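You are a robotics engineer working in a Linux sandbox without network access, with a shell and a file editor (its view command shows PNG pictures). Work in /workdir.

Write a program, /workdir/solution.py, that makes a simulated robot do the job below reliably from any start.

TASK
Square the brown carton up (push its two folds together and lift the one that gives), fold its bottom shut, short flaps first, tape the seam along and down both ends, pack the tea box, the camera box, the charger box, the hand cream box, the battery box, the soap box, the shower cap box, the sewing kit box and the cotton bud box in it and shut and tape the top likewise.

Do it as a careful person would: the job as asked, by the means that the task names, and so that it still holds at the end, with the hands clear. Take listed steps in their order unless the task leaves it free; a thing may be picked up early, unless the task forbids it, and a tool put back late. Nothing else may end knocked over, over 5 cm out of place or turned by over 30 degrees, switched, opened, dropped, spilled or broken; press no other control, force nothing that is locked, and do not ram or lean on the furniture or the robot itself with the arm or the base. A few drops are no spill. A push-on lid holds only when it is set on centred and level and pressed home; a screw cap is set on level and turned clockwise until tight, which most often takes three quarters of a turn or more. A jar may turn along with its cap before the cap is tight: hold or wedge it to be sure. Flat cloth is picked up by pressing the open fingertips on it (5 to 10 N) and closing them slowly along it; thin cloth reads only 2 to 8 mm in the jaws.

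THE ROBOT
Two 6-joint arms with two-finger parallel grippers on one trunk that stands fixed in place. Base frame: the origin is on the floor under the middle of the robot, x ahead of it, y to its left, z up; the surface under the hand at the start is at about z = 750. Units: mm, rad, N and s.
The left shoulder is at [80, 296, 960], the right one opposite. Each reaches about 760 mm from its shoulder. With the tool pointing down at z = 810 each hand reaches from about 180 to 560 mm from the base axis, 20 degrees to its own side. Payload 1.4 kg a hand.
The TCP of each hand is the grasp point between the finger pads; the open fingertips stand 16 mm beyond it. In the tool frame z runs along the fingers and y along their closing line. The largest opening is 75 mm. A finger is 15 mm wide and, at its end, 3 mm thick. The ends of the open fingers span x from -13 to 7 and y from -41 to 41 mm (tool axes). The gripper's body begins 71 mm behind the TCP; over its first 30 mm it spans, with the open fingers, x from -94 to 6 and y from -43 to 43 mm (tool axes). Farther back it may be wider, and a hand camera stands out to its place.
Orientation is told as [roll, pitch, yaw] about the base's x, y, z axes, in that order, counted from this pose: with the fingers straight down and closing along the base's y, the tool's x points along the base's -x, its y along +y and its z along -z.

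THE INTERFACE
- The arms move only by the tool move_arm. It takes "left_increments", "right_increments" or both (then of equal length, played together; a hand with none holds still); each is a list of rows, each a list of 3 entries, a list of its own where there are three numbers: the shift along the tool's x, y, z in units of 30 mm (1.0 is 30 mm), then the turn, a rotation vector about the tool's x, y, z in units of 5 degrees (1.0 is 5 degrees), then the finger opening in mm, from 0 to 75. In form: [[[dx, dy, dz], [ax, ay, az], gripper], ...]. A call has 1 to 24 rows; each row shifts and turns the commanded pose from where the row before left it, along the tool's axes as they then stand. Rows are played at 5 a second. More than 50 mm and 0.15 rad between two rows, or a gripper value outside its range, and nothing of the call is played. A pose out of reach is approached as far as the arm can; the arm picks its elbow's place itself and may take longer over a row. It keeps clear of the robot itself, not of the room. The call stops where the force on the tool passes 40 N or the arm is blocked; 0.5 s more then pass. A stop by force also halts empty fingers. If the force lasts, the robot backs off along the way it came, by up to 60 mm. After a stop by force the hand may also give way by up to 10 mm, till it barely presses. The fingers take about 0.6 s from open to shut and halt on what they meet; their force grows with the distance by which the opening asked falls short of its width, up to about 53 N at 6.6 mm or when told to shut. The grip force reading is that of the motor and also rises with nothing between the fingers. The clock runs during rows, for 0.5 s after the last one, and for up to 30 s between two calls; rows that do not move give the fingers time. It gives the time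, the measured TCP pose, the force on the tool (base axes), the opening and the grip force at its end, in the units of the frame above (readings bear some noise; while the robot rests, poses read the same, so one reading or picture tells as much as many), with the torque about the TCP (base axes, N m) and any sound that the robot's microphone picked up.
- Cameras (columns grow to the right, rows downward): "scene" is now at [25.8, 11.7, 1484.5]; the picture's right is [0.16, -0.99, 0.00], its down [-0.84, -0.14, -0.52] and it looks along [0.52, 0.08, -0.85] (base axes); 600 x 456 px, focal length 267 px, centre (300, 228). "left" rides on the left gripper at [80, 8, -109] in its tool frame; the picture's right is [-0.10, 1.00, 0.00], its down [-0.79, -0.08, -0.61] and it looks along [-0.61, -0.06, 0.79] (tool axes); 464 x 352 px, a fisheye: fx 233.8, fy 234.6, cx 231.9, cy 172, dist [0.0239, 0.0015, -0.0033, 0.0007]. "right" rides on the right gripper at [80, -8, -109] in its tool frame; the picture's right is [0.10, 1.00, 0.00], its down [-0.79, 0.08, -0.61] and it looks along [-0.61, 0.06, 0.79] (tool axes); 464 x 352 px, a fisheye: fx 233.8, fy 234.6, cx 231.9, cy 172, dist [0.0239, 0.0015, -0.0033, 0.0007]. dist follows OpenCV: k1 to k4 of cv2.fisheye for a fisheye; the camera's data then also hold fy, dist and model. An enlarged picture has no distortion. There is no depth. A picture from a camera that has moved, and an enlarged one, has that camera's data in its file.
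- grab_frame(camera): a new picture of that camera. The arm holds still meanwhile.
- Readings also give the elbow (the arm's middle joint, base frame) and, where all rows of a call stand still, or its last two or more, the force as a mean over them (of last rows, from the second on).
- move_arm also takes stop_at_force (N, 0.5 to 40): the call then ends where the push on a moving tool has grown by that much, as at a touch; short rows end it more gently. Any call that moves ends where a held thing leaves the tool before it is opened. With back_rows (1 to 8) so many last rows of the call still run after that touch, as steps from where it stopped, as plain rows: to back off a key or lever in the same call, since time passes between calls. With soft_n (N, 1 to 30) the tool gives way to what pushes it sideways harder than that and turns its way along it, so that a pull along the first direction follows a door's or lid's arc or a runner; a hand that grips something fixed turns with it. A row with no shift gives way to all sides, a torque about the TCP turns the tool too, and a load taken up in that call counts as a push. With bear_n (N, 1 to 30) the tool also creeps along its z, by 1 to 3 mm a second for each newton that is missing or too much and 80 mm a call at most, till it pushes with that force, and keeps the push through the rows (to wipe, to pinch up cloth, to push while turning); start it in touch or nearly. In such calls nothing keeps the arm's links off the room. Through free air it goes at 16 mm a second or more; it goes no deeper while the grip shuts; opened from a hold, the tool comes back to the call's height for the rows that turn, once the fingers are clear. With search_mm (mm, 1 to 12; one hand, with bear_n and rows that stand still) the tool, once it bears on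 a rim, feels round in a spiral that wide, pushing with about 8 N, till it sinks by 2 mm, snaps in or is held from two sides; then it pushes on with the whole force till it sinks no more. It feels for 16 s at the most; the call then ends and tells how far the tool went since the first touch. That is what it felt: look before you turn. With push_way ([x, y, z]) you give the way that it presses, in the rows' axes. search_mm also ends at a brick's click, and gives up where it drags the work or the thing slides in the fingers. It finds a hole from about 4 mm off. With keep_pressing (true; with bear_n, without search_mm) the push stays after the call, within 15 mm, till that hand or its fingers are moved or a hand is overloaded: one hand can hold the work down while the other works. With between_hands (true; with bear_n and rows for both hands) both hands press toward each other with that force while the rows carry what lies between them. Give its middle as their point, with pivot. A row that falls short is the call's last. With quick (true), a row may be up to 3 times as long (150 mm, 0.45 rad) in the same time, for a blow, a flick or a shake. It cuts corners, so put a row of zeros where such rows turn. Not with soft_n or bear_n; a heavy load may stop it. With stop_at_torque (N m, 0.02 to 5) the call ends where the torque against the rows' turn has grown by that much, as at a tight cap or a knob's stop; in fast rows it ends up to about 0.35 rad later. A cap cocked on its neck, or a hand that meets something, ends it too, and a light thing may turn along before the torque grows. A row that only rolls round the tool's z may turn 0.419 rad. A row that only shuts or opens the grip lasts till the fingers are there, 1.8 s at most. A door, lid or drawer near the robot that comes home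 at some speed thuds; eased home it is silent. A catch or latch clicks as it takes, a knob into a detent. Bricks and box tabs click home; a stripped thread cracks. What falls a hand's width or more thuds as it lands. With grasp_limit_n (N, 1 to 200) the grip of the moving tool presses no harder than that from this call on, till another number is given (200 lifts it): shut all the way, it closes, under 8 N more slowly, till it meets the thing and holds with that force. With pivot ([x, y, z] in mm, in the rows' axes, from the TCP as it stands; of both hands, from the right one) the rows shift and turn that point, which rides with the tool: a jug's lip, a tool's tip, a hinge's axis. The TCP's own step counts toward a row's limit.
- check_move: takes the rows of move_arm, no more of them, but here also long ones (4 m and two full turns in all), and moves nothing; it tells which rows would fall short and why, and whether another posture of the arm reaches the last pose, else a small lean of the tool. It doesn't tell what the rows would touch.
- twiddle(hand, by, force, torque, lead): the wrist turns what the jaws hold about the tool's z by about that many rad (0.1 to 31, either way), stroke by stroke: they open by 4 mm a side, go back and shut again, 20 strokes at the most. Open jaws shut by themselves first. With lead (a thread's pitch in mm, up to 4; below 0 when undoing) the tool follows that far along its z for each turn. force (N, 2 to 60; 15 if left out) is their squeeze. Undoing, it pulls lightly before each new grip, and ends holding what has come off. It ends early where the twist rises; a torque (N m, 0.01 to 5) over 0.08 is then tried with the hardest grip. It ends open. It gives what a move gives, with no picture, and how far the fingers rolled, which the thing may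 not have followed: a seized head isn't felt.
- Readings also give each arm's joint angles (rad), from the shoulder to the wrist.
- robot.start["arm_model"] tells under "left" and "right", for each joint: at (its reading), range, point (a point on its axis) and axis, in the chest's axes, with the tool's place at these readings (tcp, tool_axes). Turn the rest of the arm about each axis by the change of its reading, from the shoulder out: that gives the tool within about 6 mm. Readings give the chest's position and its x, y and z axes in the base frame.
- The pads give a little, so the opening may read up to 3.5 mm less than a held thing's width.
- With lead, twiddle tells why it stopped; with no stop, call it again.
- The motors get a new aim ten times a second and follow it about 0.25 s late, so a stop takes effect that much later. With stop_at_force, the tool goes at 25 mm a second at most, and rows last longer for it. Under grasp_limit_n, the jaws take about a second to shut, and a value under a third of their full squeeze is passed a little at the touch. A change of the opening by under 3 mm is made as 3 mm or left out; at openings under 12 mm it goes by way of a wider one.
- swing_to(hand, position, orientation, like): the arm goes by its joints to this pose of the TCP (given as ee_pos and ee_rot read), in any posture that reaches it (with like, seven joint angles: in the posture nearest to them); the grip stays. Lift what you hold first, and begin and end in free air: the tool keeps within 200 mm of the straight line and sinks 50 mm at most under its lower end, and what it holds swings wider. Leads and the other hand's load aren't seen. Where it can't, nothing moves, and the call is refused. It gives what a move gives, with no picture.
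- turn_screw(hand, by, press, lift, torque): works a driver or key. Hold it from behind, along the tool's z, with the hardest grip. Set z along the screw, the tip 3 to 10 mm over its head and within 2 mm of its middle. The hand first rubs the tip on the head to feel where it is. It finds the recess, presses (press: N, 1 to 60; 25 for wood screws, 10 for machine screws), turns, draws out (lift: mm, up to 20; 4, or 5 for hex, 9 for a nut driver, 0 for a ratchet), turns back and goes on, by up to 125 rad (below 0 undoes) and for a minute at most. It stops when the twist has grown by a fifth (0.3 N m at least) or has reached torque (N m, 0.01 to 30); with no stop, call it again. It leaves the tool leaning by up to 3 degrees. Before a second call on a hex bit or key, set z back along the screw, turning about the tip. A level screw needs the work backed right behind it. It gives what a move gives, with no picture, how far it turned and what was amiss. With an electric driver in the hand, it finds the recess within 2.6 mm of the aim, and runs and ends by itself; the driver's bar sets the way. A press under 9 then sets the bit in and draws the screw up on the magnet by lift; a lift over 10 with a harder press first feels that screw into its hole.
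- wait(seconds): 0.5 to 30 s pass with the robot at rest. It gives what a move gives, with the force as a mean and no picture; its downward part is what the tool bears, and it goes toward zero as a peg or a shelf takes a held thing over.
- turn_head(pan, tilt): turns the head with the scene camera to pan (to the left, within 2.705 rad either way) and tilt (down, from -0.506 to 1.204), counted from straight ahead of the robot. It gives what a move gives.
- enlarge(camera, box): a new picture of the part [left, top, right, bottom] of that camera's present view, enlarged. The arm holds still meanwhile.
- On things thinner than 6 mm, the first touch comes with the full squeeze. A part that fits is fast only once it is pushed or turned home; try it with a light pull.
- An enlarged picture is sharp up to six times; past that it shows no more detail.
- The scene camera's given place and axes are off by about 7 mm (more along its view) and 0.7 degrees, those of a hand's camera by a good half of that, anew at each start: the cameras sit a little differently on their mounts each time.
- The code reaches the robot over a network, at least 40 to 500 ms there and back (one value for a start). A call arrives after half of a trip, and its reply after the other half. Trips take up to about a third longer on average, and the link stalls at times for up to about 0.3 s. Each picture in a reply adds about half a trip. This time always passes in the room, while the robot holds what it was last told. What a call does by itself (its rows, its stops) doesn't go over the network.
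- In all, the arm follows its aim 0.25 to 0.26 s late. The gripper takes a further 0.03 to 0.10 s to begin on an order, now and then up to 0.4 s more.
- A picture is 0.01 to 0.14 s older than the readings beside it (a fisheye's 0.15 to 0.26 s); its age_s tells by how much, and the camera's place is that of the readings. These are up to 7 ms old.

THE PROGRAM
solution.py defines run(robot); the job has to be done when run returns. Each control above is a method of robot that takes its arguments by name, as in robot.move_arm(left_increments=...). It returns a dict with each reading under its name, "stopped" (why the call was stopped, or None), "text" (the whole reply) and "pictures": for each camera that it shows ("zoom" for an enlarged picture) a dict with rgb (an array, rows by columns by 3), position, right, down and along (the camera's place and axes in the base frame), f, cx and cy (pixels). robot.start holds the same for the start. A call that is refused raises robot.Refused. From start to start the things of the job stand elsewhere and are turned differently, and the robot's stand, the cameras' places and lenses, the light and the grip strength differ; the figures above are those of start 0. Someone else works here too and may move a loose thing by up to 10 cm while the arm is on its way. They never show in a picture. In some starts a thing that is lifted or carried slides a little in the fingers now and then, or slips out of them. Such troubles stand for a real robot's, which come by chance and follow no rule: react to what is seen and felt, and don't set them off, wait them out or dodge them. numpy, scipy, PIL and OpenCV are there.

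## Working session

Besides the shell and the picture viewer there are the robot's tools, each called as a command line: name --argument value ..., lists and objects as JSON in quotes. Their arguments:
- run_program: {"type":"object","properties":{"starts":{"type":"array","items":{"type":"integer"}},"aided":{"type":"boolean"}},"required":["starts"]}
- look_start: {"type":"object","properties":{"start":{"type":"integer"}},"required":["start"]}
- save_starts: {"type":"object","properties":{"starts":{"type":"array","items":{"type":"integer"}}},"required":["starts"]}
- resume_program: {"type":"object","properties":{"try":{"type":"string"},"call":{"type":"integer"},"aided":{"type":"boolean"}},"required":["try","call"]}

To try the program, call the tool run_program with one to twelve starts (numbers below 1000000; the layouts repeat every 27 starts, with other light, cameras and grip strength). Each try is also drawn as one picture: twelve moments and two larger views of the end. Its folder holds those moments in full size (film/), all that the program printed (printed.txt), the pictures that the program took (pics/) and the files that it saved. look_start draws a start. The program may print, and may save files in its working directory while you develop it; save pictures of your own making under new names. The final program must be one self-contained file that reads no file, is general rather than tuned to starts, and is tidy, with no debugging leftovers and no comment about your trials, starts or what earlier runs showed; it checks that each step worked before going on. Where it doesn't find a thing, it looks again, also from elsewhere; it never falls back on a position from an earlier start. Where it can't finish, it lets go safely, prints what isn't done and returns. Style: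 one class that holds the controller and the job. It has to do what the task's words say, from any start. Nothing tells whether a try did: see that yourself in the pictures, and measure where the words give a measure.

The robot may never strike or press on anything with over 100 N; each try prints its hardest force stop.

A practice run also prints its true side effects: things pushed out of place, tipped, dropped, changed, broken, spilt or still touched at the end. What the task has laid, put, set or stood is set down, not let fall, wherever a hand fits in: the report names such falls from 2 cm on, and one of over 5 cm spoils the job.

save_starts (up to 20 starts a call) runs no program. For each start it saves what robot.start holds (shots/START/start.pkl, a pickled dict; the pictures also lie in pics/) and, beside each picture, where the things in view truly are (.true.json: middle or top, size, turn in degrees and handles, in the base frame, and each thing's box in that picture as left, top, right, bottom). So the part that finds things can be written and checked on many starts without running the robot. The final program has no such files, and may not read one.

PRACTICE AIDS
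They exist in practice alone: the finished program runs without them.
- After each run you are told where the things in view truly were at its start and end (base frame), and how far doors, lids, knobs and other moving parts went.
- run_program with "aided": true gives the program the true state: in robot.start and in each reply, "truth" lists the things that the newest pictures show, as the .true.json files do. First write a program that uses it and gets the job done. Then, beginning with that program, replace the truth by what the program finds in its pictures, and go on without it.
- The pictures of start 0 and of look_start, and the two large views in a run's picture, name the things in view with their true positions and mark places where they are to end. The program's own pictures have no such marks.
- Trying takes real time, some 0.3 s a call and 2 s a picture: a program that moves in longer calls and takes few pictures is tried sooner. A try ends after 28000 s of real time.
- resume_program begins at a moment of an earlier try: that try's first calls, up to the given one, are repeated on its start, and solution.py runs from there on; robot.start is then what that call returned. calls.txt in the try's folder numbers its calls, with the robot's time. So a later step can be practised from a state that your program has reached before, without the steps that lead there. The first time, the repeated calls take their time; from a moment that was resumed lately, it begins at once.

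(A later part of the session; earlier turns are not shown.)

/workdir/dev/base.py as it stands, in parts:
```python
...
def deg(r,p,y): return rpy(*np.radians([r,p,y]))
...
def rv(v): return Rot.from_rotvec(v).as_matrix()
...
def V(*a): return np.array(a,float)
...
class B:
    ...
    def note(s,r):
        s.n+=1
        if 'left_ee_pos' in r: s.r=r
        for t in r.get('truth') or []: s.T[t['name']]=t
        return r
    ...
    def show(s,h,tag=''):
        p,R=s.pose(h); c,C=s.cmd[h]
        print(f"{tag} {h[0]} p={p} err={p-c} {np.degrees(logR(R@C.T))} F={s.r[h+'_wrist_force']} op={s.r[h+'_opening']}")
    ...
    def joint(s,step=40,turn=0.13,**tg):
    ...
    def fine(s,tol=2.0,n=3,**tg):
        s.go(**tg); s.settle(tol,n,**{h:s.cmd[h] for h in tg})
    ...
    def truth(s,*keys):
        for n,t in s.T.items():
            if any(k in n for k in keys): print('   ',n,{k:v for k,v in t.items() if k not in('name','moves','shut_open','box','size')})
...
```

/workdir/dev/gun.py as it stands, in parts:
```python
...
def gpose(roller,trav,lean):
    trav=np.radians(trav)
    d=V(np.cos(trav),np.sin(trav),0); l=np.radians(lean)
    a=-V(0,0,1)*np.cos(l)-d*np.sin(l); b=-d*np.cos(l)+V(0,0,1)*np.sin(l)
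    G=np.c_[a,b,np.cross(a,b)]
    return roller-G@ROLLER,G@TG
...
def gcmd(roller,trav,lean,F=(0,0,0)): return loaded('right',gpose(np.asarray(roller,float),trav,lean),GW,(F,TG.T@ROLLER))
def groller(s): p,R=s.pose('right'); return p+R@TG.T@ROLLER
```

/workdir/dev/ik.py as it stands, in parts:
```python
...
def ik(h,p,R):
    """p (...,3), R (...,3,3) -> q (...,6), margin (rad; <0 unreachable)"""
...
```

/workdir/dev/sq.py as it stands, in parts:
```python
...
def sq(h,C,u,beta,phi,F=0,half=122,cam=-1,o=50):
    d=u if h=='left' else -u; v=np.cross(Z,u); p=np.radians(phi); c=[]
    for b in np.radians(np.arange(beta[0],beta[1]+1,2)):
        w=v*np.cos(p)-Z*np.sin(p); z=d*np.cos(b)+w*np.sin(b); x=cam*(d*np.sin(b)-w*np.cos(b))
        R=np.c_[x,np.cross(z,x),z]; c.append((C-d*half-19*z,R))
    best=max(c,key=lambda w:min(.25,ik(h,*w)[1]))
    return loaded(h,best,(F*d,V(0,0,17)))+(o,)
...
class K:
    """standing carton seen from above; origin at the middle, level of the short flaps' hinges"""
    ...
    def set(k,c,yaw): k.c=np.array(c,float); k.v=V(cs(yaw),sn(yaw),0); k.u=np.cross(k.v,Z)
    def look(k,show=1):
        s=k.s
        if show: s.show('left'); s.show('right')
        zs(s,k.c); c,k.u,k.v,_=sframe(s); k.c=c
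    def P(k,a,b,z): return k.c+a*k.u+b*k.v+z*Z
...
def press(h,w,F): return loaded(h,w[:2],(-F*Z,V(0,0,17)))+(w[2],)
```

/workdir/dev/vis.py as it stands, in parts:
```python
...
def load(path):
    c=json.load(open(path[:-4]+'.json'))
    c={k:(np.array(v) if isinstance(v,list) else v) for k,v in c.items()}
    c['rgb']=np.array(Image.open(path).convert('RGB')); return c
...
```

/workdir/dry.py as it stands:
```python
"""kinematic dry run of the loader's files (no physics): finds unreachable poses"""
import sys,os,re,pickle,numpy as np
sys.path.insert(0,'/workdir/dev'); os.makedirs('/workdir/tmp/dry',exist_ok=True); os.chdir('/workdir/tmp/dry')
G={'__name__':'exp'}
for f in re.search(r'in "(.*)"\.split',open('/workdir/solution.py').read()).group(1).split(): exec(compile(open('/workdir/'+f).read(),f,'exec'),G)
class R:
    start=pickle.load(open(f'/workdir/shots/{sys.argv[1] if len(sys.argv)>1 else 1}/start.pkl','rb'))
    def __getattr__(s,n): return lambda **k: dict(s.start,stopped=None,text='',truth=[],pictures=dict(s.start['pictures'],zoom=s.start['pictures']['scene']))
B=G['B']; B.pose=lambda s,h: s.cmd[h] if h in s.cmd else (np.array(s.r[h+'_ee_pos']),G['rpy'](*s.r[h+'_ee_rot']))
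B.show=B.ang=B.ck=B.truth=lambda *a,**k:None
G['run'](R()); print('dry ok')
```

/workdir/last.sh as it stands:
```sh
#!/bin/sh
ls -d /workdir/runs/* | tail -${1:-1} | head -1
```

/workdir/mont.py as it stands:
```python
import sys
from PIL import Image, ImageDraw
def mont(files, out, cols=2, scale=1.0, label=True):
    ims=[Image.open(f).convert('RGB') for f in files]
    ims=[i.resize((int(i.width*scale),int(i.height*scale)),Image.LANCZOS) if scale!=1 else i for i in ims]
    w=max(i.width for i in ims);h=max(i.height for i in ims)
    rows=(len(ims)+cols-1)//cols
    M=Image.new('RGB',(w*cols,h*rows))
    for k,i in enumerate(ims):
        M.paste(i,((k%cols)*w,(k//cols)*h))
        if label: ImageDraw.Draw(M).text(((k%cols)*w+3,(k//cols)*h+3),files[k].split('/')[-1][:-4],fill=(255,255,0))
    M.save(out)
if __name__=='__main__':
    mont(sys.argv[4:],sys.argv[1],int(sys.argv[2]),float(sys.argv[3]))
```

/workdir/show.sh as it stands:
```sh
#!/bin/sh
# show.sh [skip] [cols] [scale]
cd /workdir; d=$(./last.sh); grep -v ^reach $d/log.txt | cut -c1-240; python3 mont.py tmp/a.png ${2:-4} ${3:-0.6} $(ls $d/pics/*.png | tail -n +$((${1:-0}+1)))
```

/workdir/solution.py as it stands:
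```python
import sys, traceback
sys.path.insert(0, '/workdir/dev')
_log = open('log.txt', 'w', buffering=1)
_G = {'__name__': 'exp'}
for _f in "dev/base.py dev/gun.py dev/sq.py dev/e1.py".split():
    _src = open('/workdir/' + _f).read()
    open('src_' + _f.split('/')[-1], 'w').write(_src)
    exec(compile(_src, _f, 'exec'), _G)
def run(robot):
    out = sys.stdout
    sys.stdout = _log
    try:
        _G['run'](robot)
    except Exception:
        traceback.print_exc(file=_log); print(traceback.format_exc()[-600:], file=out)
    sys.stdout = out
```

View /workdir/tmp/a.png

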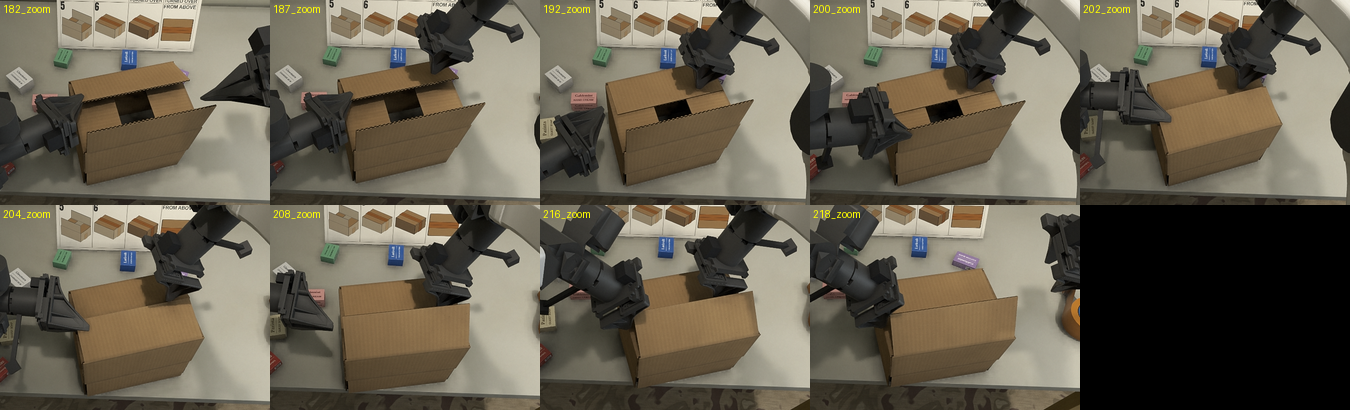

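```bash
cd /workdir
cat > dev/e1.py <<'E'
def run(robot):
    s=B(robot,(47,158)); k=K(s); k.set((417,-83,932),18); Ls,Rs,Lp,Ro=k.Ls,k.Rs,k.Lp,k.Ro
    PR=lambda b,z,F,o=0: press('right',Ro(65,b,z,30,o),F)
    s.go(step=15,right=[PR(35,80,0),PR(0,80,0,75)]); k.look()
    s.go(step=10,right=[PR(0,50,1,75),PR(0,22,7,60)]); k.look(); s.go(left=[Lp(80,0,12,sg=-1),Lp(80,50,12,sg=-1)]); s.go(right=PR(0,8,15,50)); k.look(); s.ck()
    s.go(left=[Ls(-190,0,60,30,50)]); s.fine(left=Ls(-80,0,40,30,50)); s.go(step=10,left=press('left',Ls(-80,0,8,30,50),14)); k.look(); s.ck()
    s.go(right=[Ro(65,0,40,30,50),Ro(160,-40,120,30,50)]); k.look(); s.ck()
E
python3 dry.py 1 | grep -v '0. 0. 0.'
```

```text
reach right [12.  0.  0.] 0.14
reach right [ 6.  6. -6.] 0.04
reach right [6. 0. 0.] 0.15
reach right [6. 0. 0.] 0.19
reach right [18.  6.  0.] 0.08
dry ok
```

resume_program --try "runs/047_start1" --call 158 --aided true

```text
start 1: the program ran to its end; ended at 222 s after 14 calls; force stops 0; side effects: post carton back bottom is still touched; post carton front bottom is still touched; picture: runs/048_start1/film.png
truly, at the start (base frame, mm): brown carton middle [470.0, -60.0, 752.0], turned -90.0 degrees; tea box middle [409.0, 318.0, 773.0], turned -147.0 degrees; brown carton inside top [425.0, -60.0, 838.0], turned -90.0 degrees; camera box middle [517.0, 304.0, 772.0], turned 94.0 degrees; charger box middle [616.0, 211.0, 767.0], turned -134.0 degrees; hand cream box middle [540.0, 130.0, 768.0], turned -87.0 degrees; battery box middle [711.0, -104.0, 764.0], turned -3.0 degrees; soap box middle [449.0, 214.0, 762.0], turned 11.0 degrees; shower cap box middle [713.0, 95.0, 762.0], turned -14.0 degrees; sewing kit box middle [340.0, 221.0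, 760.0], turned 140.0 degrees; cotton bud box middle [660.0, -239.0, 761.0], turned 65.0 degrees; blue tape gun middle [488.0, -461.0, 779.0], turned 2.0 degrees; brown carton back bottom flap middle [376.0, -230.0, 762.0], turned to 0.0 degrees (shut 90.0, open 0.0); brown carton left bottom flap middle [380.0, -25.0, 759.0], turned to 0.0 degrees (shut 90.0, open 0.0); brown carton left wall middle [470.0, -25.0, 759.0], turned to 2.0 degrees (shut 90.0, open 0.0); brown carton front bottom flap middle [376.0, -60.0, 752.0], turned to 0.0 degrees (shut 90.0, open 0.0)
truly, at the end (base frame, mm): brown carton middle [330.0, -107.0, 886.0], turned -73.0 degrees; tea box middle [409.0, 318.0, 773.0], turned -147.0 degrees; brown carton inside top [413.0, -82.0, 931.0], turned -73.0 degrees; camera box middle [517.0, 304.0, 772.0], turned 94.0 degrees; charger box middle [616.0, 211.0, 767.0], turned -134.0 degrees; hand cream box middle [540.0, 130.0, 768.0], turned -87.0 degrees; battery box middle [711.0, -104.0, 764.0], turned -3.0 degrees; soap box middle [449.0, 214.0, 762.0], turned 11.0 degrees; shower cap box middle [713.0, 95.0, 762.0], turned -14.0 degrees; sewing kit box middle [340.0, 221.0, 760.0], turned 140.0 degrees; cotton bud box middle [660.0, -239.0, 761.0], turned 65.0 degrees; brown carton left bottom flap middle [389.0, -10.0, 933.0], turned to 90.0 degrees (shut 90.0, open 0.0); brown carton left wall middle [378.0, 32.0, 886.0], turned to 87.7 degrees (shut 90.0, open 0.0); brown carton front bottom flap middle [371.0, -94.0, 937.0], turned to 90.3 degrees (shut 90.0, open 0.0); brown carton back bottom flap middle [456.0, -75.0, 937.0], turned to 90.3 degrees (shut 90.0, open 0.0); brown carton back wall middle [498.0, -62.0, 886.0], turned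 to 92.3 degrees (shut 90.0, open 0.0)
truly, parts that move: brown carton back bottom flap turns from 90 (shut) to 0 (open) degrees: 0 at the start, 0 to 90.3 on the way, 90.3 at the end; brown carton left bottom flap turns from 90 (shut) to 0 (open) degrees: 0 at the start, 0 to 90 on the way, 90 at the end; brown carton left wall turns from 90 (shut) to 0 (open) degrees: 2 at the start, 2 to 87.7 on the way, 87.7 at the end; brown carton front bottom flap turns from 90 (shut) to 0 (open) degrees: 0 at the start, -2.5 to 90.3 on the way, 90.3 at the end; brown carton back wall turns from 90 (shut) to 0 (open) degrees: 92.3 at the start, 92.3 to 92.3 on the way, 92.3 at the end; brown carton right bottom flap turns from 90 (shut) to 0 (open) degrees: 89.2 at the start, 89.2 to 90 on the way, 90 at the end
```

```bash
cd /workdir; ./show.sh 0 3 0.55
```

```text
 l p=[373.4  13.1 950.1] err=[ 8.5 -2.2  4.9] [ 0.1 -2.9  1.5] F=[1.8, 0.3, 2.5] op=2.8
 r p=[ 441.2 -151.  1027.1] err=[ 3.7  1.  -0.3] [ 0.6  0.5 -0.4] F=[8.1, 2.3, 4.3] op=74.8
    {'Bbf': 81.9, 'fbf': 75.6, 'lbf': 89.4, 'lw': 87.7, 'rbf': 89.6} [[328.0, -109.0, 891.0], -73.0, 91]
 l p=[372.8  13.3 949.7] err=[ 7.9 -2.   4.5] [ 0.1 -2.8  1.5] F=[1.1, -0.1, 1.6] op=2.8
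 r p=[ 427.1 -156.7  972. ] err=[-2.2  4.6 16.8] [ 1.5 -1.5 -0. ] F=[-5.4, -0.4, 0.5] op=59.9
    {'Bbf': 82.2, 'fbf': 75.8, 'lbf': 89.4, 'lw': 87.7, 'rbf': 89.6} [[327.0, -109.0, 890.0], -73.0, 91]
 l p=[359.9  58.4 949.3] err=[ 1.8 -4.2 -5. ] [0.6 0.5 0.4] F=[2.7, -2.0, -2.1] op=12.3
 r p=[ 427.1 -156.9  957.3] err=[ 4.5 13.4 38.1] [ 4.2 -3.7 -0.2] F=[2.4, 0.0, 13.8] op=50.4
    {'Bbf': 90.3, 'fbf': 85.9, 'lbf': 90.0, 'lw': 87.7, 'rbf': 90.0} [[329.0, -107.0, 886.0], -73.0, 90]
--ck 165  t 211.2
 l p=[374.6  15.4 950.9] err=[ 18.9 -19.6  47.3] [-6.4 -6.8 -0.5] F=[1.9, -0.5, 17.4] op=50.1
 r p=[ 427.9 -157.   956.8] err=[ 5.3 13.3 37.6] [ 4.3 -3.9 -0.2] F=[1.2, 0.2, 12.6] op=49.6
    {'Bbf': 90.3, 'Bw': 92.3, 'fbf': 90.3, 'lbf': 90.0, 'lw': 87.7, 'rbf': 90.0} [[330.0, -107.0, 886.0], -73.0, 90]
--ck 170  t 219.3
 l p=[374.7  15.7 950.9] err=[ 19.  -19.3  47.3] [-6.4 -6.8 -0.5] F=[-0.7, 0.8, 16.7] op=50.1
 r p=[ 420.  -255.1 1068. ] err=[1.9 0.7 1.4] [0.  0.2 0. ] F=[1.9, 0.7, 1.3] op=49.8
    {'Bbf': 90.3, 'Bw': 92.3, 'fbf': 90.3, 'lbf': 90.0, 'lw': 87.7} [[330.0, -107.0, 886.0], -73.0, 90]
--ck 172  t 221.6
```

View /workdir/tmp/a.png

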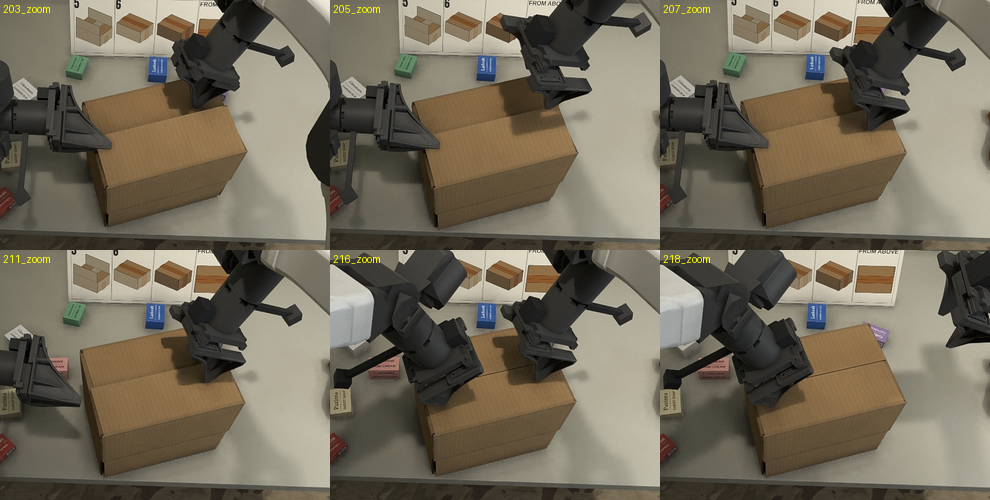

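```bash
cd /workdir
cat runs/014_start1/src_e1.py; echo ------; cat runs/019_start1/src_e1.py | head -20; echo; head -30 runs/014_start1/log.txt | cut -c1-220; ls runs/016_start1; cat runs/016_start1/src_e1.py
```

```text
def run(robot):
    s=B(robot); s.grip={'left':0,'right':0}; s.n=14
    s.pic()
    s.go(right=s.by('right',(0,0,150)),step=20)
    s.joint(right=[(V(520,-480,1080),deg(0,-50,-10)@rv(V(0,0,1.3))),gpose(V(540,-310,850),90,20)]); s.show('right'); s.pic(); s.truth('gun')
    def at(y,z,lean=20): return gpose(V(540,y,z),90,lean)
    s.fine(right=at(-310,800)); s.show('right'); s.zo([540,-300,780],70); s.truth('gun')
    off=s.cmd['right'][0]-at(-310,800)[0]; dR=s.cmd['right'][1]@at(-310,800)[1].T
    s.mem['off']=off,dR; s.ck()
    def A(*a): p,Q=at(*a); return (p+off,dR@Q)
    s.go(right=A(-310,750),step=8); s.show('right'); s.zo([540,-300,780],70)
    for y in (-270,-230,-180):
        s.go(right=A(y,750),step=8); s.show('right'); s.zo([540,y-30,780],70); s.truth('gun')
    s.ck()
    s.go(right=A(-180,830),step=8); s.show('right'); s.zo([540,-220,780],70)
    s.ck()
------
def frame(s):
    t=s.T['brown carton']; y=np.radians(t['yaw']); u=V(np.cos(y),np.sin(y),0); v=np.cross(Z,u)
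    O=V(*t['centre'][:2],750)
    return O,u,v,lambda a,b,c: O+a*u+b*v+c*Z
def run(robot):
    s=B(robot)
    O,u,v,P=frame(s)
    RL=axes(u*np.sin(.4)-Z*np.cos(.4),-u)
    for k in range(3):
        g=s.T['blue tape gun']; y=np.radians(g['yaw']); h=np.array(g['handles'][0])+27*V(np.cos(y),np.sin(y),0)
        s.go(right=(h+V(0,0,70),deg(0,0,g['yaw']),60),left=tip(P(-132,0,80),RL)+(0,))
        s.go(right=(h+V(0,0,-7),),step=12)
        s.go(right=(None,None,0))
        r=s.go(right=[(h+V(0,0,45),),(V(400,-610,825),deg(0,0,38)),(V(400,-610,780),),(None,None,60),(V(400,-610,880),)],step=20)
        if not r['stopped']: print(r['text']); break
        s.go(right=(s.cmd['right'][0]+V(0,0,80),None,60)); s.pic('right')
    def RR(e): e=np.radians(e); return axes(-u*np.cos(e)-Z*np.sin(e)+.5*v,-u*np.sin(e)+Z*np.cos(e))
    def rp(th,e,out=0):
        t=np.radians(th); R=RR(e)
        c=P(120+(170+out)*np.cos(t),0,6+(170+out)*np.sin(t))

 r p=[ 537.3 -272.3 1004.8] err=[ -2.7  -2.4 -51.9] [ 0.7  8.8 -0.5] F=[7.1, 1.3, -4.0] op=21.8
    blue tape gun {'centre': [535.0, -306.0, 940.0], 'yaw': -120.0, 'tilt': 81, 'foot_top_z': [772.0, 1107.0], 'handles': [[550.0, -262.0, 1023.0]]}
 r p=[ 538.5 -269.8  991.3] err=[ -4.5  -2.3 -56.6] [ 0.4  9.3 -0.5] F=[3.5, -0.6, -7.2] op=21.8
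    blue tape gun {'centre': [543.0, -306.0, 927.0], 'yaw': -101.0, 'tilt': 87, 'foot_top_z': [760.0, 1093.0], 'handles': [[549.0, -261.0, 1010.0]]}
--ck 24  t 38.6
 r p=[ 545.  -269.4  988.3] err=[ 2.  -1.9 -9.6] [ 1.3  2.  -0.4] F=[2.5, 0.3, 0.5] op=21.8
 r p=[ 541.5 -233.7  987.1] err=[ -1.5  -6.2 -10.8] [ 0.2  1.7 -0.9] F=[-5.1, -2.7, 2.1] op=21.8
    blue tape gun {'centre': [554.0, -271.0, 926.0], 'yaw': -78.0, 'tilt': 95, 'foot_top_z': [759.0, 1093.0], 'handles': [[549.0, -225.0, 1009.0]]}
 r p=[ 543.6 -193.3  987.1] err=[  0.6  -5.8 -10.8] [ 0.4  1.5 -0.7] F=[-2.8, -2.1, 0.7] op=21.8
    blue tape gun {'centre': [557.0, -230.0, 926.0], 'yaw': -77.0, 'tilt': 95, 'foot_top_z': [759.0, 1093.0], 'handles': [[551.0, -184.0, 1009.0]]}
 r p=[ 545.1 -142.7  986.9] err=[  2.1  -5.2 -11. ] [ 0.3  1.4 -0.8] F=[-2.8, -2.8, -0.1] op=21.8
    blue tape gun {'centre': [558.0, -180.0, 926.0], 'yaw': -77.0, 'tilt': 95, 'foot_top_z': [759.0, 1093.0], 'handles': [[552.0, -134.0, 1009.0]]}
--ck 32  t 46.2
 r p=[ 544.7 -142.9 1025.8] err=[  1.7  -5.4 -52.1] [-2.5  7.3 -0.8] F=[0.2, 0.3, -7.6] op=21.8
--ck 34  t 48.9
calls.txt
film
film.png
log.txt
pics
printed.txt
solution.py
src_base.py
src_e1.py
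src_gun.py
def run(robot):
    s=B(robot,(14,34))
    s.go(left=s.by('left',(0,0,100)))
    s.joint(left=lookpose('left',V(390,-20,850),V(560,-250,900)))
    def st(tag): s.show('right',tag); print('   roller',groller(s)); s.zoom([130,0,330,150],'left')
    for lean,F,x in ((20,15,570),(55,10,510),(-25,10,450)):
        s.go(right=[gcmd((x,-310,820),90,lean),gcmd((x,-310,780),90,lean)]); 
        s.go(right=[gcmd((x,-310,774),90,lean,(0,0,-F))],step=10); s.show('right'); s.wait(1)
        s.go(right=[gcmd((x,-230,774),90,lean,(0,1,-F))],step=8); st(f'{lean} {F}')
        s.go(right=[gcmd((x,-230,820),90,lean)],step=15); st('up')
```

```bash
cd /workdir; cat runs/013_start1/src_e1.py 2>/dev/null | head -30; cat runs/013_start1/calls.txt | head -20; ls runs/016_start1/pics runs/014_start1/pics; python3 - <<'E'
import pickle,json
d=json.load(open('shots/1/pics/'+[f for f in __import__('os').listdir('shots/1/pics') if 'scene.true' in f][0]))
for t in (d if isinstance(d,list) else d.get('things',d)):
    if 'gun' in t['name'] or 'tape' in t['name']: print(t)
E
```

```text
from vis import proj
from ik import ik
TG=axes(V(0,0,-1),V(0,-1,0))
ROLLER=V(208,-33,0)
def gpose(roller,trav,lean):
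    trav=np.radians(trav)
    d=V(np.cos(trav),np.sin(trav),0); l=np.radians(lean)
    a=-V(0,0,1)*np.cos(l)-d*np.sin(l); b=-d*np.cos(l)+V(0,0,1)*np.sin(l)
    G=np.c_[a,b,np.cross(a,b)]
    return roller-G@ROLLER,G@TG
def run(robot):
    s=B(robot)
    c=s.r['pictures']['scene']
    def zo(P,w):
        u=proj(c,P); s.zoom([u[0]-w,u[1]-w*.76,u[0]+w,u[1]+w*.76])
    RL=deg(-20,0,0)
    s.go(right=(V(420,-481,850),deg(0,0,0),60),left=tip((470,30,850),RL)+(0,))
    s.go(right=(V(420,-481,772),deg(0,0,0),60),left=tip((470,30,740),RL),step=12)
    s.go(right=(None,None,0))
    s.go(right=[(V(420,-481,820),),(V(420,-545,820),deg(0,0,48)),(V(420,-545,780),),(None,None,60),(V(420,-545,880),)],step=15)
    s.pic(); g=s.T['blue tape gun']; print(g)
    y=np.radians(g['yaw']); h=np.array(g['handles'][0])+27*V(np.cos(y),np.sin(y),0); R=deg(0,0,g['yaw']-180)
    s.go(right=(V(420,-545,880),deg(0,0,-40)),turn=.14); s.fine(right=(h+V(0,0,60),R))
    s.go(right=(s.cmd['right'][0]+V(0,0,-64),),step=10); s.show('right'); s.pic('right')
    s.go(right=(None,None,0)); s.show('right'); s.pic('right'); s.truth('gun')
    s.go(right=(s.cmd['right'][0]+V(0,0,200),),step=15)
    s.go(right=[(V(450,-450,1050),deg(-45,0,-100)),gpose(V(540,-310,850),90,20)],step=20); s.show('right'); s.pic(); s.truth('gun')
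    def at(y,z,lean=20): return gpose(V(540,y,z),90,lean)
    s.fine(right=at(-310,800)); s.show('right'); zo([540,-300,780],70); s.truth('gun')
    off=s.cmd['right'][0]-at(-310,800)[0]; dR=s.cmd['right'][1]@at(-310,800)[1].T
1 2.7 s move_arm
2 5.2 s move_arm
3 7.0 s move_arm
4 12.6 s move_arm
5 13.8 s move_arm
6 13.8 s grab_frame
7 16.6 s move_arm
8 20.8 s move_arm
9 21.6 s move_arm
10 22.4 s move_arm
11 24.3 s move_arm
12 24.4 s grab_frame
13 26.2 s move_arm
14 26.3 s grab_frame
15 29.7 s move_arm
16 30.5 s move_arm
17 34.2 s move_arm
18 34.3 s grab_frame
19 35.3 s move_arm
20 38.5 s move_arm
runs/014_start1/pics:
019_right.json
019_right.png
020_scene.json
020_scene.png
025_scene.json
025_scene.png
030_zoom.json
030_zoom.png
033_zoom.json
033_zoom.png
035_zoom.json
035_zoom.png
037_zoom.json
037_zoom.png
040_zoom.json
040_zoom.png
042_zoom.json
042_zoom.png

runs/016_start1/pics:
045_zoom.json
045_zoom.png
054_zoom.json
054_zoom.png
057_zoom.json
057_zoom.png
063_zoom.json
063_zoom.png
065_zoom.json
065_zoom.png
072_zoom.json
072_zoom.png
074_zoom.json
074_zoom.png
{'name': 'blue tape gun', 'centre': [488.0, -461.0, 779.0], 'size': [307.0, 125.0, 58.0], 'yaw': 2.0, 'tilt': 0, 'foot_top_z': [750.0, 808.0], 'handles': [[395.0, -482.0, 779.0]], 'box': [441, 168, 503, 273]}
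```

```bash
cd /workdir; python3 mont.py tmp/a.png 2 1.0 $(ls runs/016_start1/pics/*zoom.png | head -4)
```

```text
(no output)
```

View /workdir/tmp/a.png

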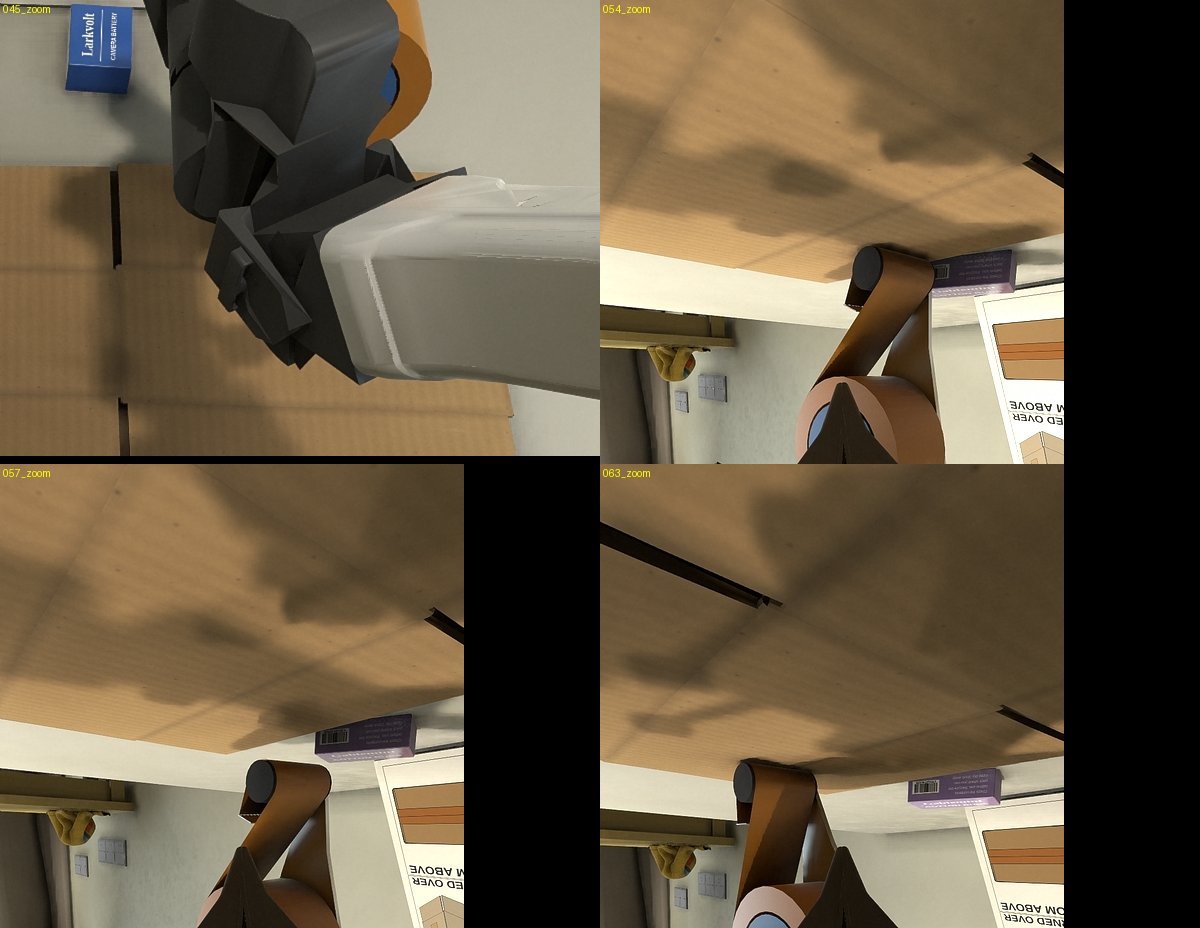

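```bash
cd /workdir; cat > dev/e1.py <<'E'
def run(robot):
    s=B(robot,(48,172)); k=K(s); k.set((413,-82,932),17)
    s.joint(right=(V(400,-520,1000),deg(0,-15,-40),60)); s.note(robot.turn_head(pan=-0.5,tilt=1.0)); s.pic(); g=s.T['blue tape gun']; print(g)
    y=np.radians(g['yaw']); h=np.array(g['handles'][0])+27*V(np.cos(y),np.sin(y),0); R=deg(0,0,g['yaw']-180)
    s.joint(right=(h+V(0,0,90),R)); s.fine(right=(h+V(0,0,60),R))
    s.go(right=s.by('right',(0,0,-66)),step=10); s.go(right=(None,None,0)); s.show('right')
    s.go(right=s.by('right',(0,0,200)),step=15)
    G=lambda a,z,l,Fu=0,Fz=0,b=0: gcmd(k.P(a,b,z),107,l,k.u*Fu+Z*Fz)
    s.joint(right=[(V(420,-520,1080),deg(0,-50,-10)@rv(V(0,0,1.3))),G(260,0,12)]); s.note(robot.turn_head(pan=-0.2,tilt=1.0)); s.go(right=G(170,-40,12)); s.pic(); s.truth('gun'); s.show('right'); print(groller(s),k.P(170,0,-40)); s.ck()
E
python3 dry.py 1 | grep -v '0. 0. 0.'
```

```text
{'name': 'blue tape gun', 'centre': [439.0, -557.0, 779.0], 'size': [307.0, 125.0, 58.0], 'yaw': 37.0, 'tilt': 0, 'foot_top_z': [750.0, 808.0], 'handles': [[374.0, -627.0, 779.0]]}Traceback (most recent call last):
  File "/workdir/dry.py", line 11, in <module>
    G['run'](R()); print('dry ok')
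    ~~~~~~~~^^^^^
  File "dev/e1.py", line 7, in run
    s.go(right=s.by('right',(0,0,200)),step=15)
    ~~~~^^^^^^^^^^^^^^^^^^^^^^^^^^^^^^^^^^^^^^^
  File "dev/base.py", line 80, in go
    return s.play(seqs,opts)
           ~~~~~~^^^^^^^^^^^
  File "dev/base.py", line 55, in play
    if m.min()<0: k=m.argmin(); raise RuntimeError(f'unreachable {h} row {k}/{n} {v[k][0]} q={np.degrees(q[k])} m={m[k]:.2f}')
                                ^^^^^^^^^^^^^^^^^^^^^^^^^^^^^^^^^^^^^^^^^^^^^^^^^^^^^^^^^^^^^^^^^^^^^^^^^^^^^^^^^^^^^^^^^^^^^^
RuntimeError: unreachable right row 13/14 [ 395.6 -610.8  973. ] q=[-48.3  45.7  42.3  92.   90.   94.7] m=-0.07
```

```bash
cd /workdir; sed -i "s/(0,0,200)),step=15/(0,0,160)),step=15/" dev/e1.py; python3 dry.py 1 | grep -v '0. 0. 0.'; python3 - <<'E'
import sys; sys.path.insert(0,'dev')
exec(open('dev/base.py').read()); exec(open('dev/gun.py').read()); exec(open('dev/sq.py').read())
k=K(None); k.set((413,-82,932),17)
for a,z,l in [(260,0,12),(170,-40,12),(136,-45,12),(130,22,12),(0,22,20),(-120,22,45),(-136,-45,55),(-136,-45,30)]:
    p,R=gpose(k.P(a,0,z),107,l); q,m=ik('right',p,R); print(a,z,l,p,np.degrees(q),round(m,2))
print(np.degrees(ik('right',V(420,-520,1080),deg(0,-50,-10)@rv(V(0,0,1.3)))[0]))
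E
```

```text
{'name': 'blue tape gun', 'centre': [439.0, -557.0, 779.0], 'size': [307.0, 125.0, 58.0], 'yaw': 37.0, 'tilt': 0, 'foot_top_z': [750.0, 808.0], 'handles': [[374.0, -627.0, 779.0]]}
[ 501.7 -245.2  950.2] [ 462.7 -244.6  892. ]
dry ok
260 0 12 [ 485.8 -320.2 1142.3] [-12.8 -16.3 126.5 -20.2  60.2 -12. ] 0.85
170 -40 12 [ 459.5 -234.1 1102.3] [  6.3 -22.3 139.6 -27.3  79.3 -12. ] 0.62
136 -45 12 [ 449.6 -201.6 1097.3] [ 14.4 -23.  141.2 -28.2  87.4 -12. ] 0.59
130 22 12 [ 447.8 -195.8 1164.3] [ 15.9 -24.9 126.9 -12.   88.9 -12. ] 0.84
0 22 20 [ 401.3  -43.6 1160.7] [ 51.4 -13.4 120.6 -17.1 124.4 -20. ] 0.94
-120 22 45 [ 341.7  151.1 1124.4] [ 75.3  23.4  91.  -24.5 148.3 -45. ] 0.52
-136 -45 55 [ 329.   192.9 1033.3] [ 78.3  39.   89.7 -38.8 151.3 -55. ] 0.47
-136 -45 30 [ 351.2  120.2 1083.6] [ 72.3  18.2 106.3 -34.5 145.3 -30. ] 0.57
[-45.8   3.   95.   38.   63.4  49.6]
```

resume_program --try "runs/048_start1" --call 172 --aided true

```text
start 1: the program ran to its end; ended at 251 s after 14 calls; force stops 0; side effects: post carton back bottom is still touched; post carton front bottom is still touched; picture: runs/049_start1/film.png
truly, at the start (base frame, mm): brown carton middle [470.0, -60.0, 752.0], turned -90.0 degrees; tea box middle [409.0, 318.0, 773.0], turned -147.0 degrees; brown carton inside top [425.0, -60.0, 838.0], turned -90.0 degrees; camera box middle [517.0, 304.0, 772.0], turned 94.0 degrees; charger box middle [616.0, 211.0, 767.0], turned -134.0 degrees; hand cream box middle [540.0, 130.0, 768.0], turned -87.0 degrees; battery box middle [711.0, -104.0, 764.0], turned -3.0 degrees; soap box middle [449.0, 214.0, 762.0], turned 11.0 degrees; shower cap box middle [713.0, 95.0, 762.0], turned -14.0 degrees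; sewing kit box middle [340.0, 221.0, 760.0], turned 140.0 degrees; cotton bud box middle [660.0, -239.0, 761.0], turned 65.0 degrees; blue tape gun middle [488.0, -461.0, 779.0], turned 2.0 degrees; brown carton back bottom flap middle [376.0, -230.0, 762.0], turned to 0.0 degrees (shut 90.0, open 0.0); brown carton left bottom flap middle [380.0, -25.0, 759.0], turned to 0.0 degrees (shut 90.0, open 0.0); brown carton left wall middle [470.0, -25.0, 759.0], turned to 2.0 degrees (shut 90.0, open 0.0); brown carton front bottom flap middle [376.0, -60.0, 752.0], turned to 0.0 degrees (shut 90.0, open 0.0)
truly, at the end (base frame, mm): brown carton middle [331.0, -108.0, 886.0], turned -73.0 degrees; tea box middle [409.0, 318.0, 773.0], turned -147.0 degrees; brown carton inside top [414.0, -83.0, 931.0], turned -73.0 degrees; camera box middle [517.0, 304.0, 772.0], turned 94.0 degrees; charger box middle [616.0, 211.0, 767.0], turned -134.0 degrees; hand cream box middle [540.0, 130.0, 768.0], turned -87.0 degrees; battery box middle [711.0, -104.0, 764.0], turned -3.0 degrees; soap box middle [449.0, 214.0, 762.0], turned 11.0 degrees; shower cap box middle [713.0, 95.0, 762.0], turned -14.0 degrees; sewing kit box middle [340.0, 221.0, 760.0], turned 140.0 degrees; cotton bud box middle [660.0, -239.0, 761.0], turned 65.0 degrees; brown carton left bottom flap middle [390.0, -11.0, 934.0], turned to 89.6 degrees (shut 90.0, open 0.0); brown carton left wall middle [379.0, 31.0, 886.0], turned to 87.8 degrees (shut 90.0, open 0.0); brown carton front bottom flap middle [372.0, -96.0, 942.0], turned to 83.7 degrees (shut 90.0, open 0.0); brown carton back bottom flap middle [457.0, -76.0, 940.0], turned to 85.8 degrees (shut 90.0, open 0.0); brown carton back wall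 middle [499.0, -64.0, 886.0], turned to 92.2 degrees (shut 90.0, open 0.0)
truly, parts that move: brown carton back bottom flap turns from 90 (shut) to 0 (open) degrees: 0 at the start, 0 to 90.3 on the way, 85.8 at the end; brown carton left bottom flap turns from 90 (shut) to 0 (open) degrees: 0 at the start, 0 to 90 on the way, 89.6 at the end; brown carton left wall turns from 90 (shut) to 0 (open) degrees: 2 at the start, 2 to 87.8 on the way, 87.8 at the end; brown carton front bottom flap turns from 90 (shut) to 0 (open) degrees: 0 at the start, 0 to 90.3 on the way, 83.7 at the end; brown carton right bottom flap turns from 90 (shut) to 0 (open) degrees: 90 at the start, 89.5 to 90 on the way, 90 at the end; brown carton right wall turns from 90 (shut) to 0 (open) degrees: 87.7 at the start, 87.7 to 87.7 on the way, 87.7 at the end; brown carton back wall turns from 90 (shut) to 0 (open) degrees: 92.3 at the start, 92.2 to 92.3 on the way, 92.2 at the end
```

```bash
cd /workdir; ./show.sh 0 2 1
```

```text
{'name': 'blue tape gun', 'centre': [439.0, -557.0, 779.0], 'size': [307.0, 125.0, 58.0], 'yaw': 37.0, 'tilt': 0, 'foot_top_z': [750.0, 808.0], 'handles': [[374.0, -627.0, 779.0]]}
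 r p=[ 395.5 -610.8  771.9] err=[2.9 1.5 6.6] [-0.3 -0.3  0.5] F=[0.4, -1.5, 1.1] op=22.1
STOP stopped in row 24 (right hand): the held thing left the tool; the commanded pose is now the measured one
    blue tape gun {'centre': [429.0, -561.0, 862.0], 'yaw': 37.0, 'tilt': 37, 'foot_top_z': [745.0, 979.0], 'handles': [[379.0, -620.0, 917.0]]}
 r p=[ 462.4 -235.1 1155.8] err=[ 1.9 -0.3 -0.6] [0.1 0.6 0.3] F=[4.4, -1.8, 2.3] op=0.0
[ 501.3 -244.8  949.1] [ 462.7 -244.6  892. ]
--ck 186  t 251.2
```

View /workdir/tmp/a.png

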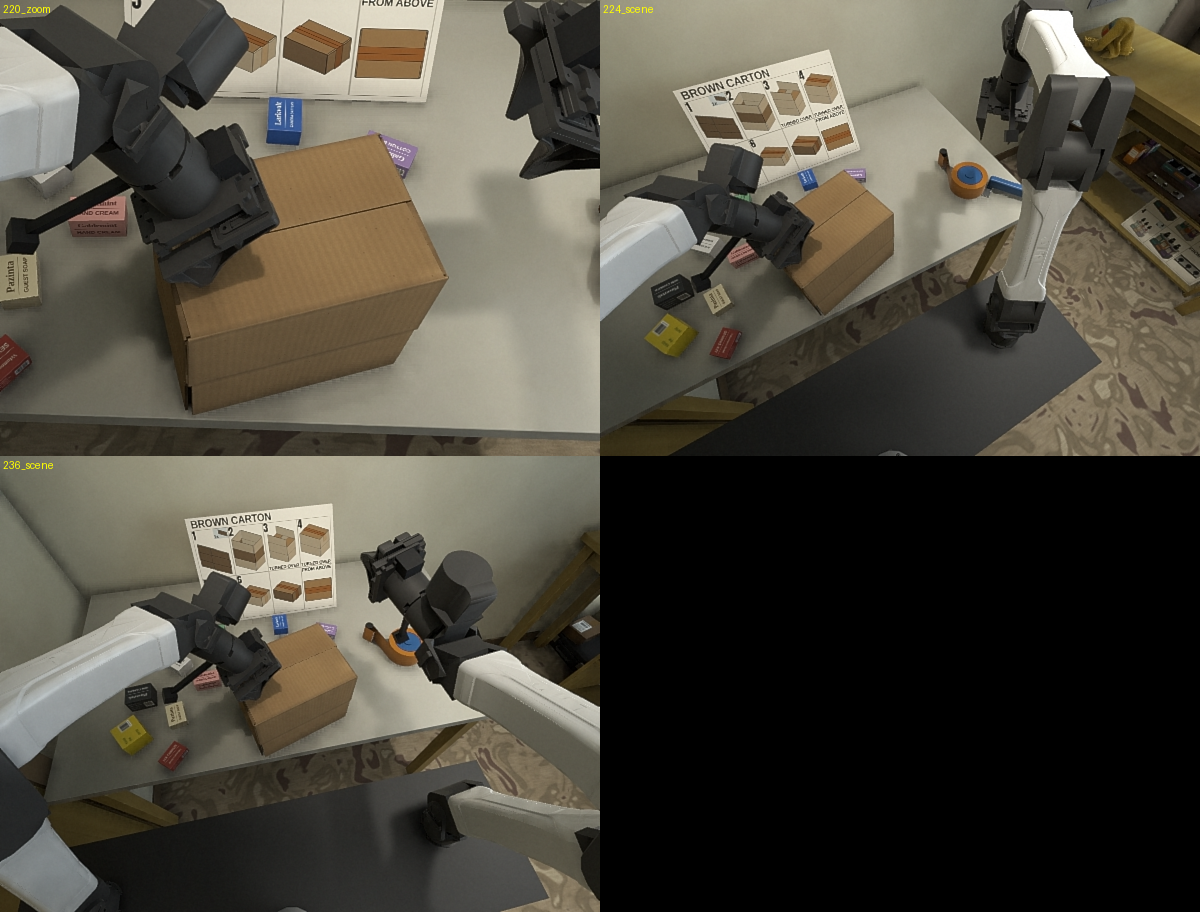

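```bash
cd /workdir; tail -16 runs/049_start1/calls.txt; ls runs/049_start1/film; grep -n "right" runs/013_start1/log.txt | head; head -8 runs/013_start1/log.txt | cut -c1-200
```

```text
171 221.6 s move_arm
172 221.7 s enlarge
173 226.3 s move_arm
174 227.7 s turn_head
175 227.8 s grab_frame
176 231.5 s move_arm
177 232.4 s move_arm
178 233.1 s move_arm
179 233.9 s move_arm
180 235.9 s move_arm
181 239.7 s move_arm
182 242.4 s move_arm
183 248.2 s move_arm
184 249.4 s turn_head
185 251.2 s move_arm
186 251.3 s grab_frame
00_203s.png
01_215s.png
02_215s.png
03_226s.png
04_226s.png
05_228s.png
06_228s.png
07_242s.png
08_242s.png
09_251s.png
10_251s.png
11_251s.png
2: t=24.3 right p=[ 423.2 -545.   788.1] rpy=[   1.72    0.23 -134.19] err=[ 2.75 -0.02  6.38] [-0.47 -0.53  0.33] F=[-1.8, 1.1, 0.9] Tq=[0.05, 0.04, 0.05] op=59.9 gf=0.0 stop=None
3: t=26.2 right p=[ 421.6 -543.7  788.1] rpy=[   1.32    0.17 -133.9 ] err=[1.15 1.28 6.38] [-0.23 -0.21  0.62] F=[-0.3, 0.3, 3.5] Tq=[0.07, 0.18, 0.05] op=21.8 gf=55.9 stop=None
5: t=34.2 right p=[ 497.6 -584.6  996.8] rpy=[  38.62  -68.18 -119.29] err=[ -42.4  -314.73  -59.94] [ 39.86  -9.51 -80.54] F=[8.7, -1.7, -3.6] Tq=[-0.06, 0.04, 0.04] op=21.8 gf=56.2 stop=None
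7: t=40.2 right p=[ 735.  -576.3 1128. ] rpy=[-87.72 -78.09  71.51] err=[  460.76 -1046.66   278.67] [  52.21  -10.96 -108.52] F=[-3.8, 1.0, -4.8] Tq=[0.1, -0.11, -0.01] op=21.8 gf=55.7 stop=None
9: t=41.3 right p=[ 737.3 -574.5 1126.4] rpy=[-88.18 -78.09  72.02] err=[  463.06 -1044.86   327.07] [  52.28  -11.01 -108.42] F=[-0.1, 0.1, -2.2] Tq=[0.1, -0.07, 0.04] op=21.8 gf=56.0 stop=None
10: t=42.2 right p=[ 737.3 -574.5 1126.4] rpy=[-88.18 -78.09  72.02] err=[  463.06 -1084.86   327.07] [  52.28  -11.01 -108.42] F=[-1.8, 0.2, -3.8] Tq=[0.13, -0.06, 0.04] op=21.8 gf=56.5 stop=None
12: t=43.1 right p=[ 737.3 -574.5 1126.4] rpy=[-88.18 -78.09  72.02] err=[  463.06 -1124.86   327.07] [  52.28  -11.01 -108.42] F=[-1.0, -0.8, -2.8] Tq=[0.14, -0.04, 0.01] op=21.8 gf=56.2 stop=None
14: t=44.0 right p=[ 737.3 -574.5 1126.4] rpy=[-88.18 -78.09  72.02] err=[  463.06 -1174.86   327.07] [  52.28  -11.01 -108.42] F=[-0.5, 0.8, -3.1] Tq=[0.13, -0.05, 0.05] op=21.8 gf=56.5 stop=None
16: t=46.7 right p=[ 685.8 -590.7 1157.8] rpy=[-79.98 -78.21  63.83] err=[  411.56 -1191.06   278.47] [  51.32   -9.5  -109.4 ] F=[6.7, -3.2, -1.5] Tq=[0.12, -0.05, -0.04] op=21.8 gf=55.8 stop=None
{'name': 'blue tape gun', 'centre': [454.0, -482.0, 779.0], 'size': [307.0, 125.0, 58.0], 'yaw': 46.0, 'tilt': 0, 'foot_top_z': [750.0, 808.0], 'handles': [[402.0, -561.0, 779.0]]}
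 t=24.3 right p=[ 423.2 -545.   788.1] rpy=[   1.72    0.23 -134.19] err=[ 2.75 -0.02  6.38] [-0.47 -0.53  0.33] F=[-1.8, 1.1, 0.9] Tq=[0.05, 0.04, 0.05] op=59.9 gf=0.0 stop=None
 t=26.2 right p=[ 421.6 -543.7  788.1] rpy=[   1.32    0.17 -133.9 ] err=[1.15 1.28 6.38] [-0.23 -0.21  0.62] F=[-0.3, 0.3, 3.5] Tq=[0.07, 0.18, 0.05] op=21.8 gf=55.9 stop=None
    blue tape gun {'centre': [457.0, -484.0, 779.0], 'size': [307.0, 125.0, 58.0], 'yaw': 44.0, 'tilt': 0, 'foot_top_z': [750.0, 808.0], 'handles': [[401.0, -561.0, 779.0]]}
 t=34.2 right p=[ 497.6 -584.6  996.8] rpy=[  38.62  -68.18 -119.29] err=[ -42.4  -314.73  -59.94] [ 39.86  -9.51 -80.54] F=[8.7, -1.7, -3.6] Tq=[-0.06, 0.04, 0.04] op=21.8 gf=56.2 stop=None
    blue tape gun {'centre': [496.0, -569.0, 926.0], 'size': [307.0, 125.0, 58.0], 'yaw': 56.0, 'tilt': 74, 'foot_top_z': [760.0, 1092.0], 'handles': [[493.0, -596.0, 1017.0]]}
 t=40.2 right p=[ 735.  -576.3 1128. ] rpy=[-87.72 -78.09  71.51] err=[  460.76 -1046.66   278.67] [  52.21  -10.96 -108.52] F=[-3.8, 1.0, -4.8] Tq=[0.1, -0.11, -0.01] op=21.8 gf=55.7 stop=None
    blue tape gun {'centre': [734.0, -601.0, 1053.0], 'size': [307.0, 125.0, 58.0], 'yaw': -117.0, 'tilt': 89, 'foot_top_z': [892.0, 1215.0], 'handles': [[745.0, -572.0, 1143.0]]}
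```

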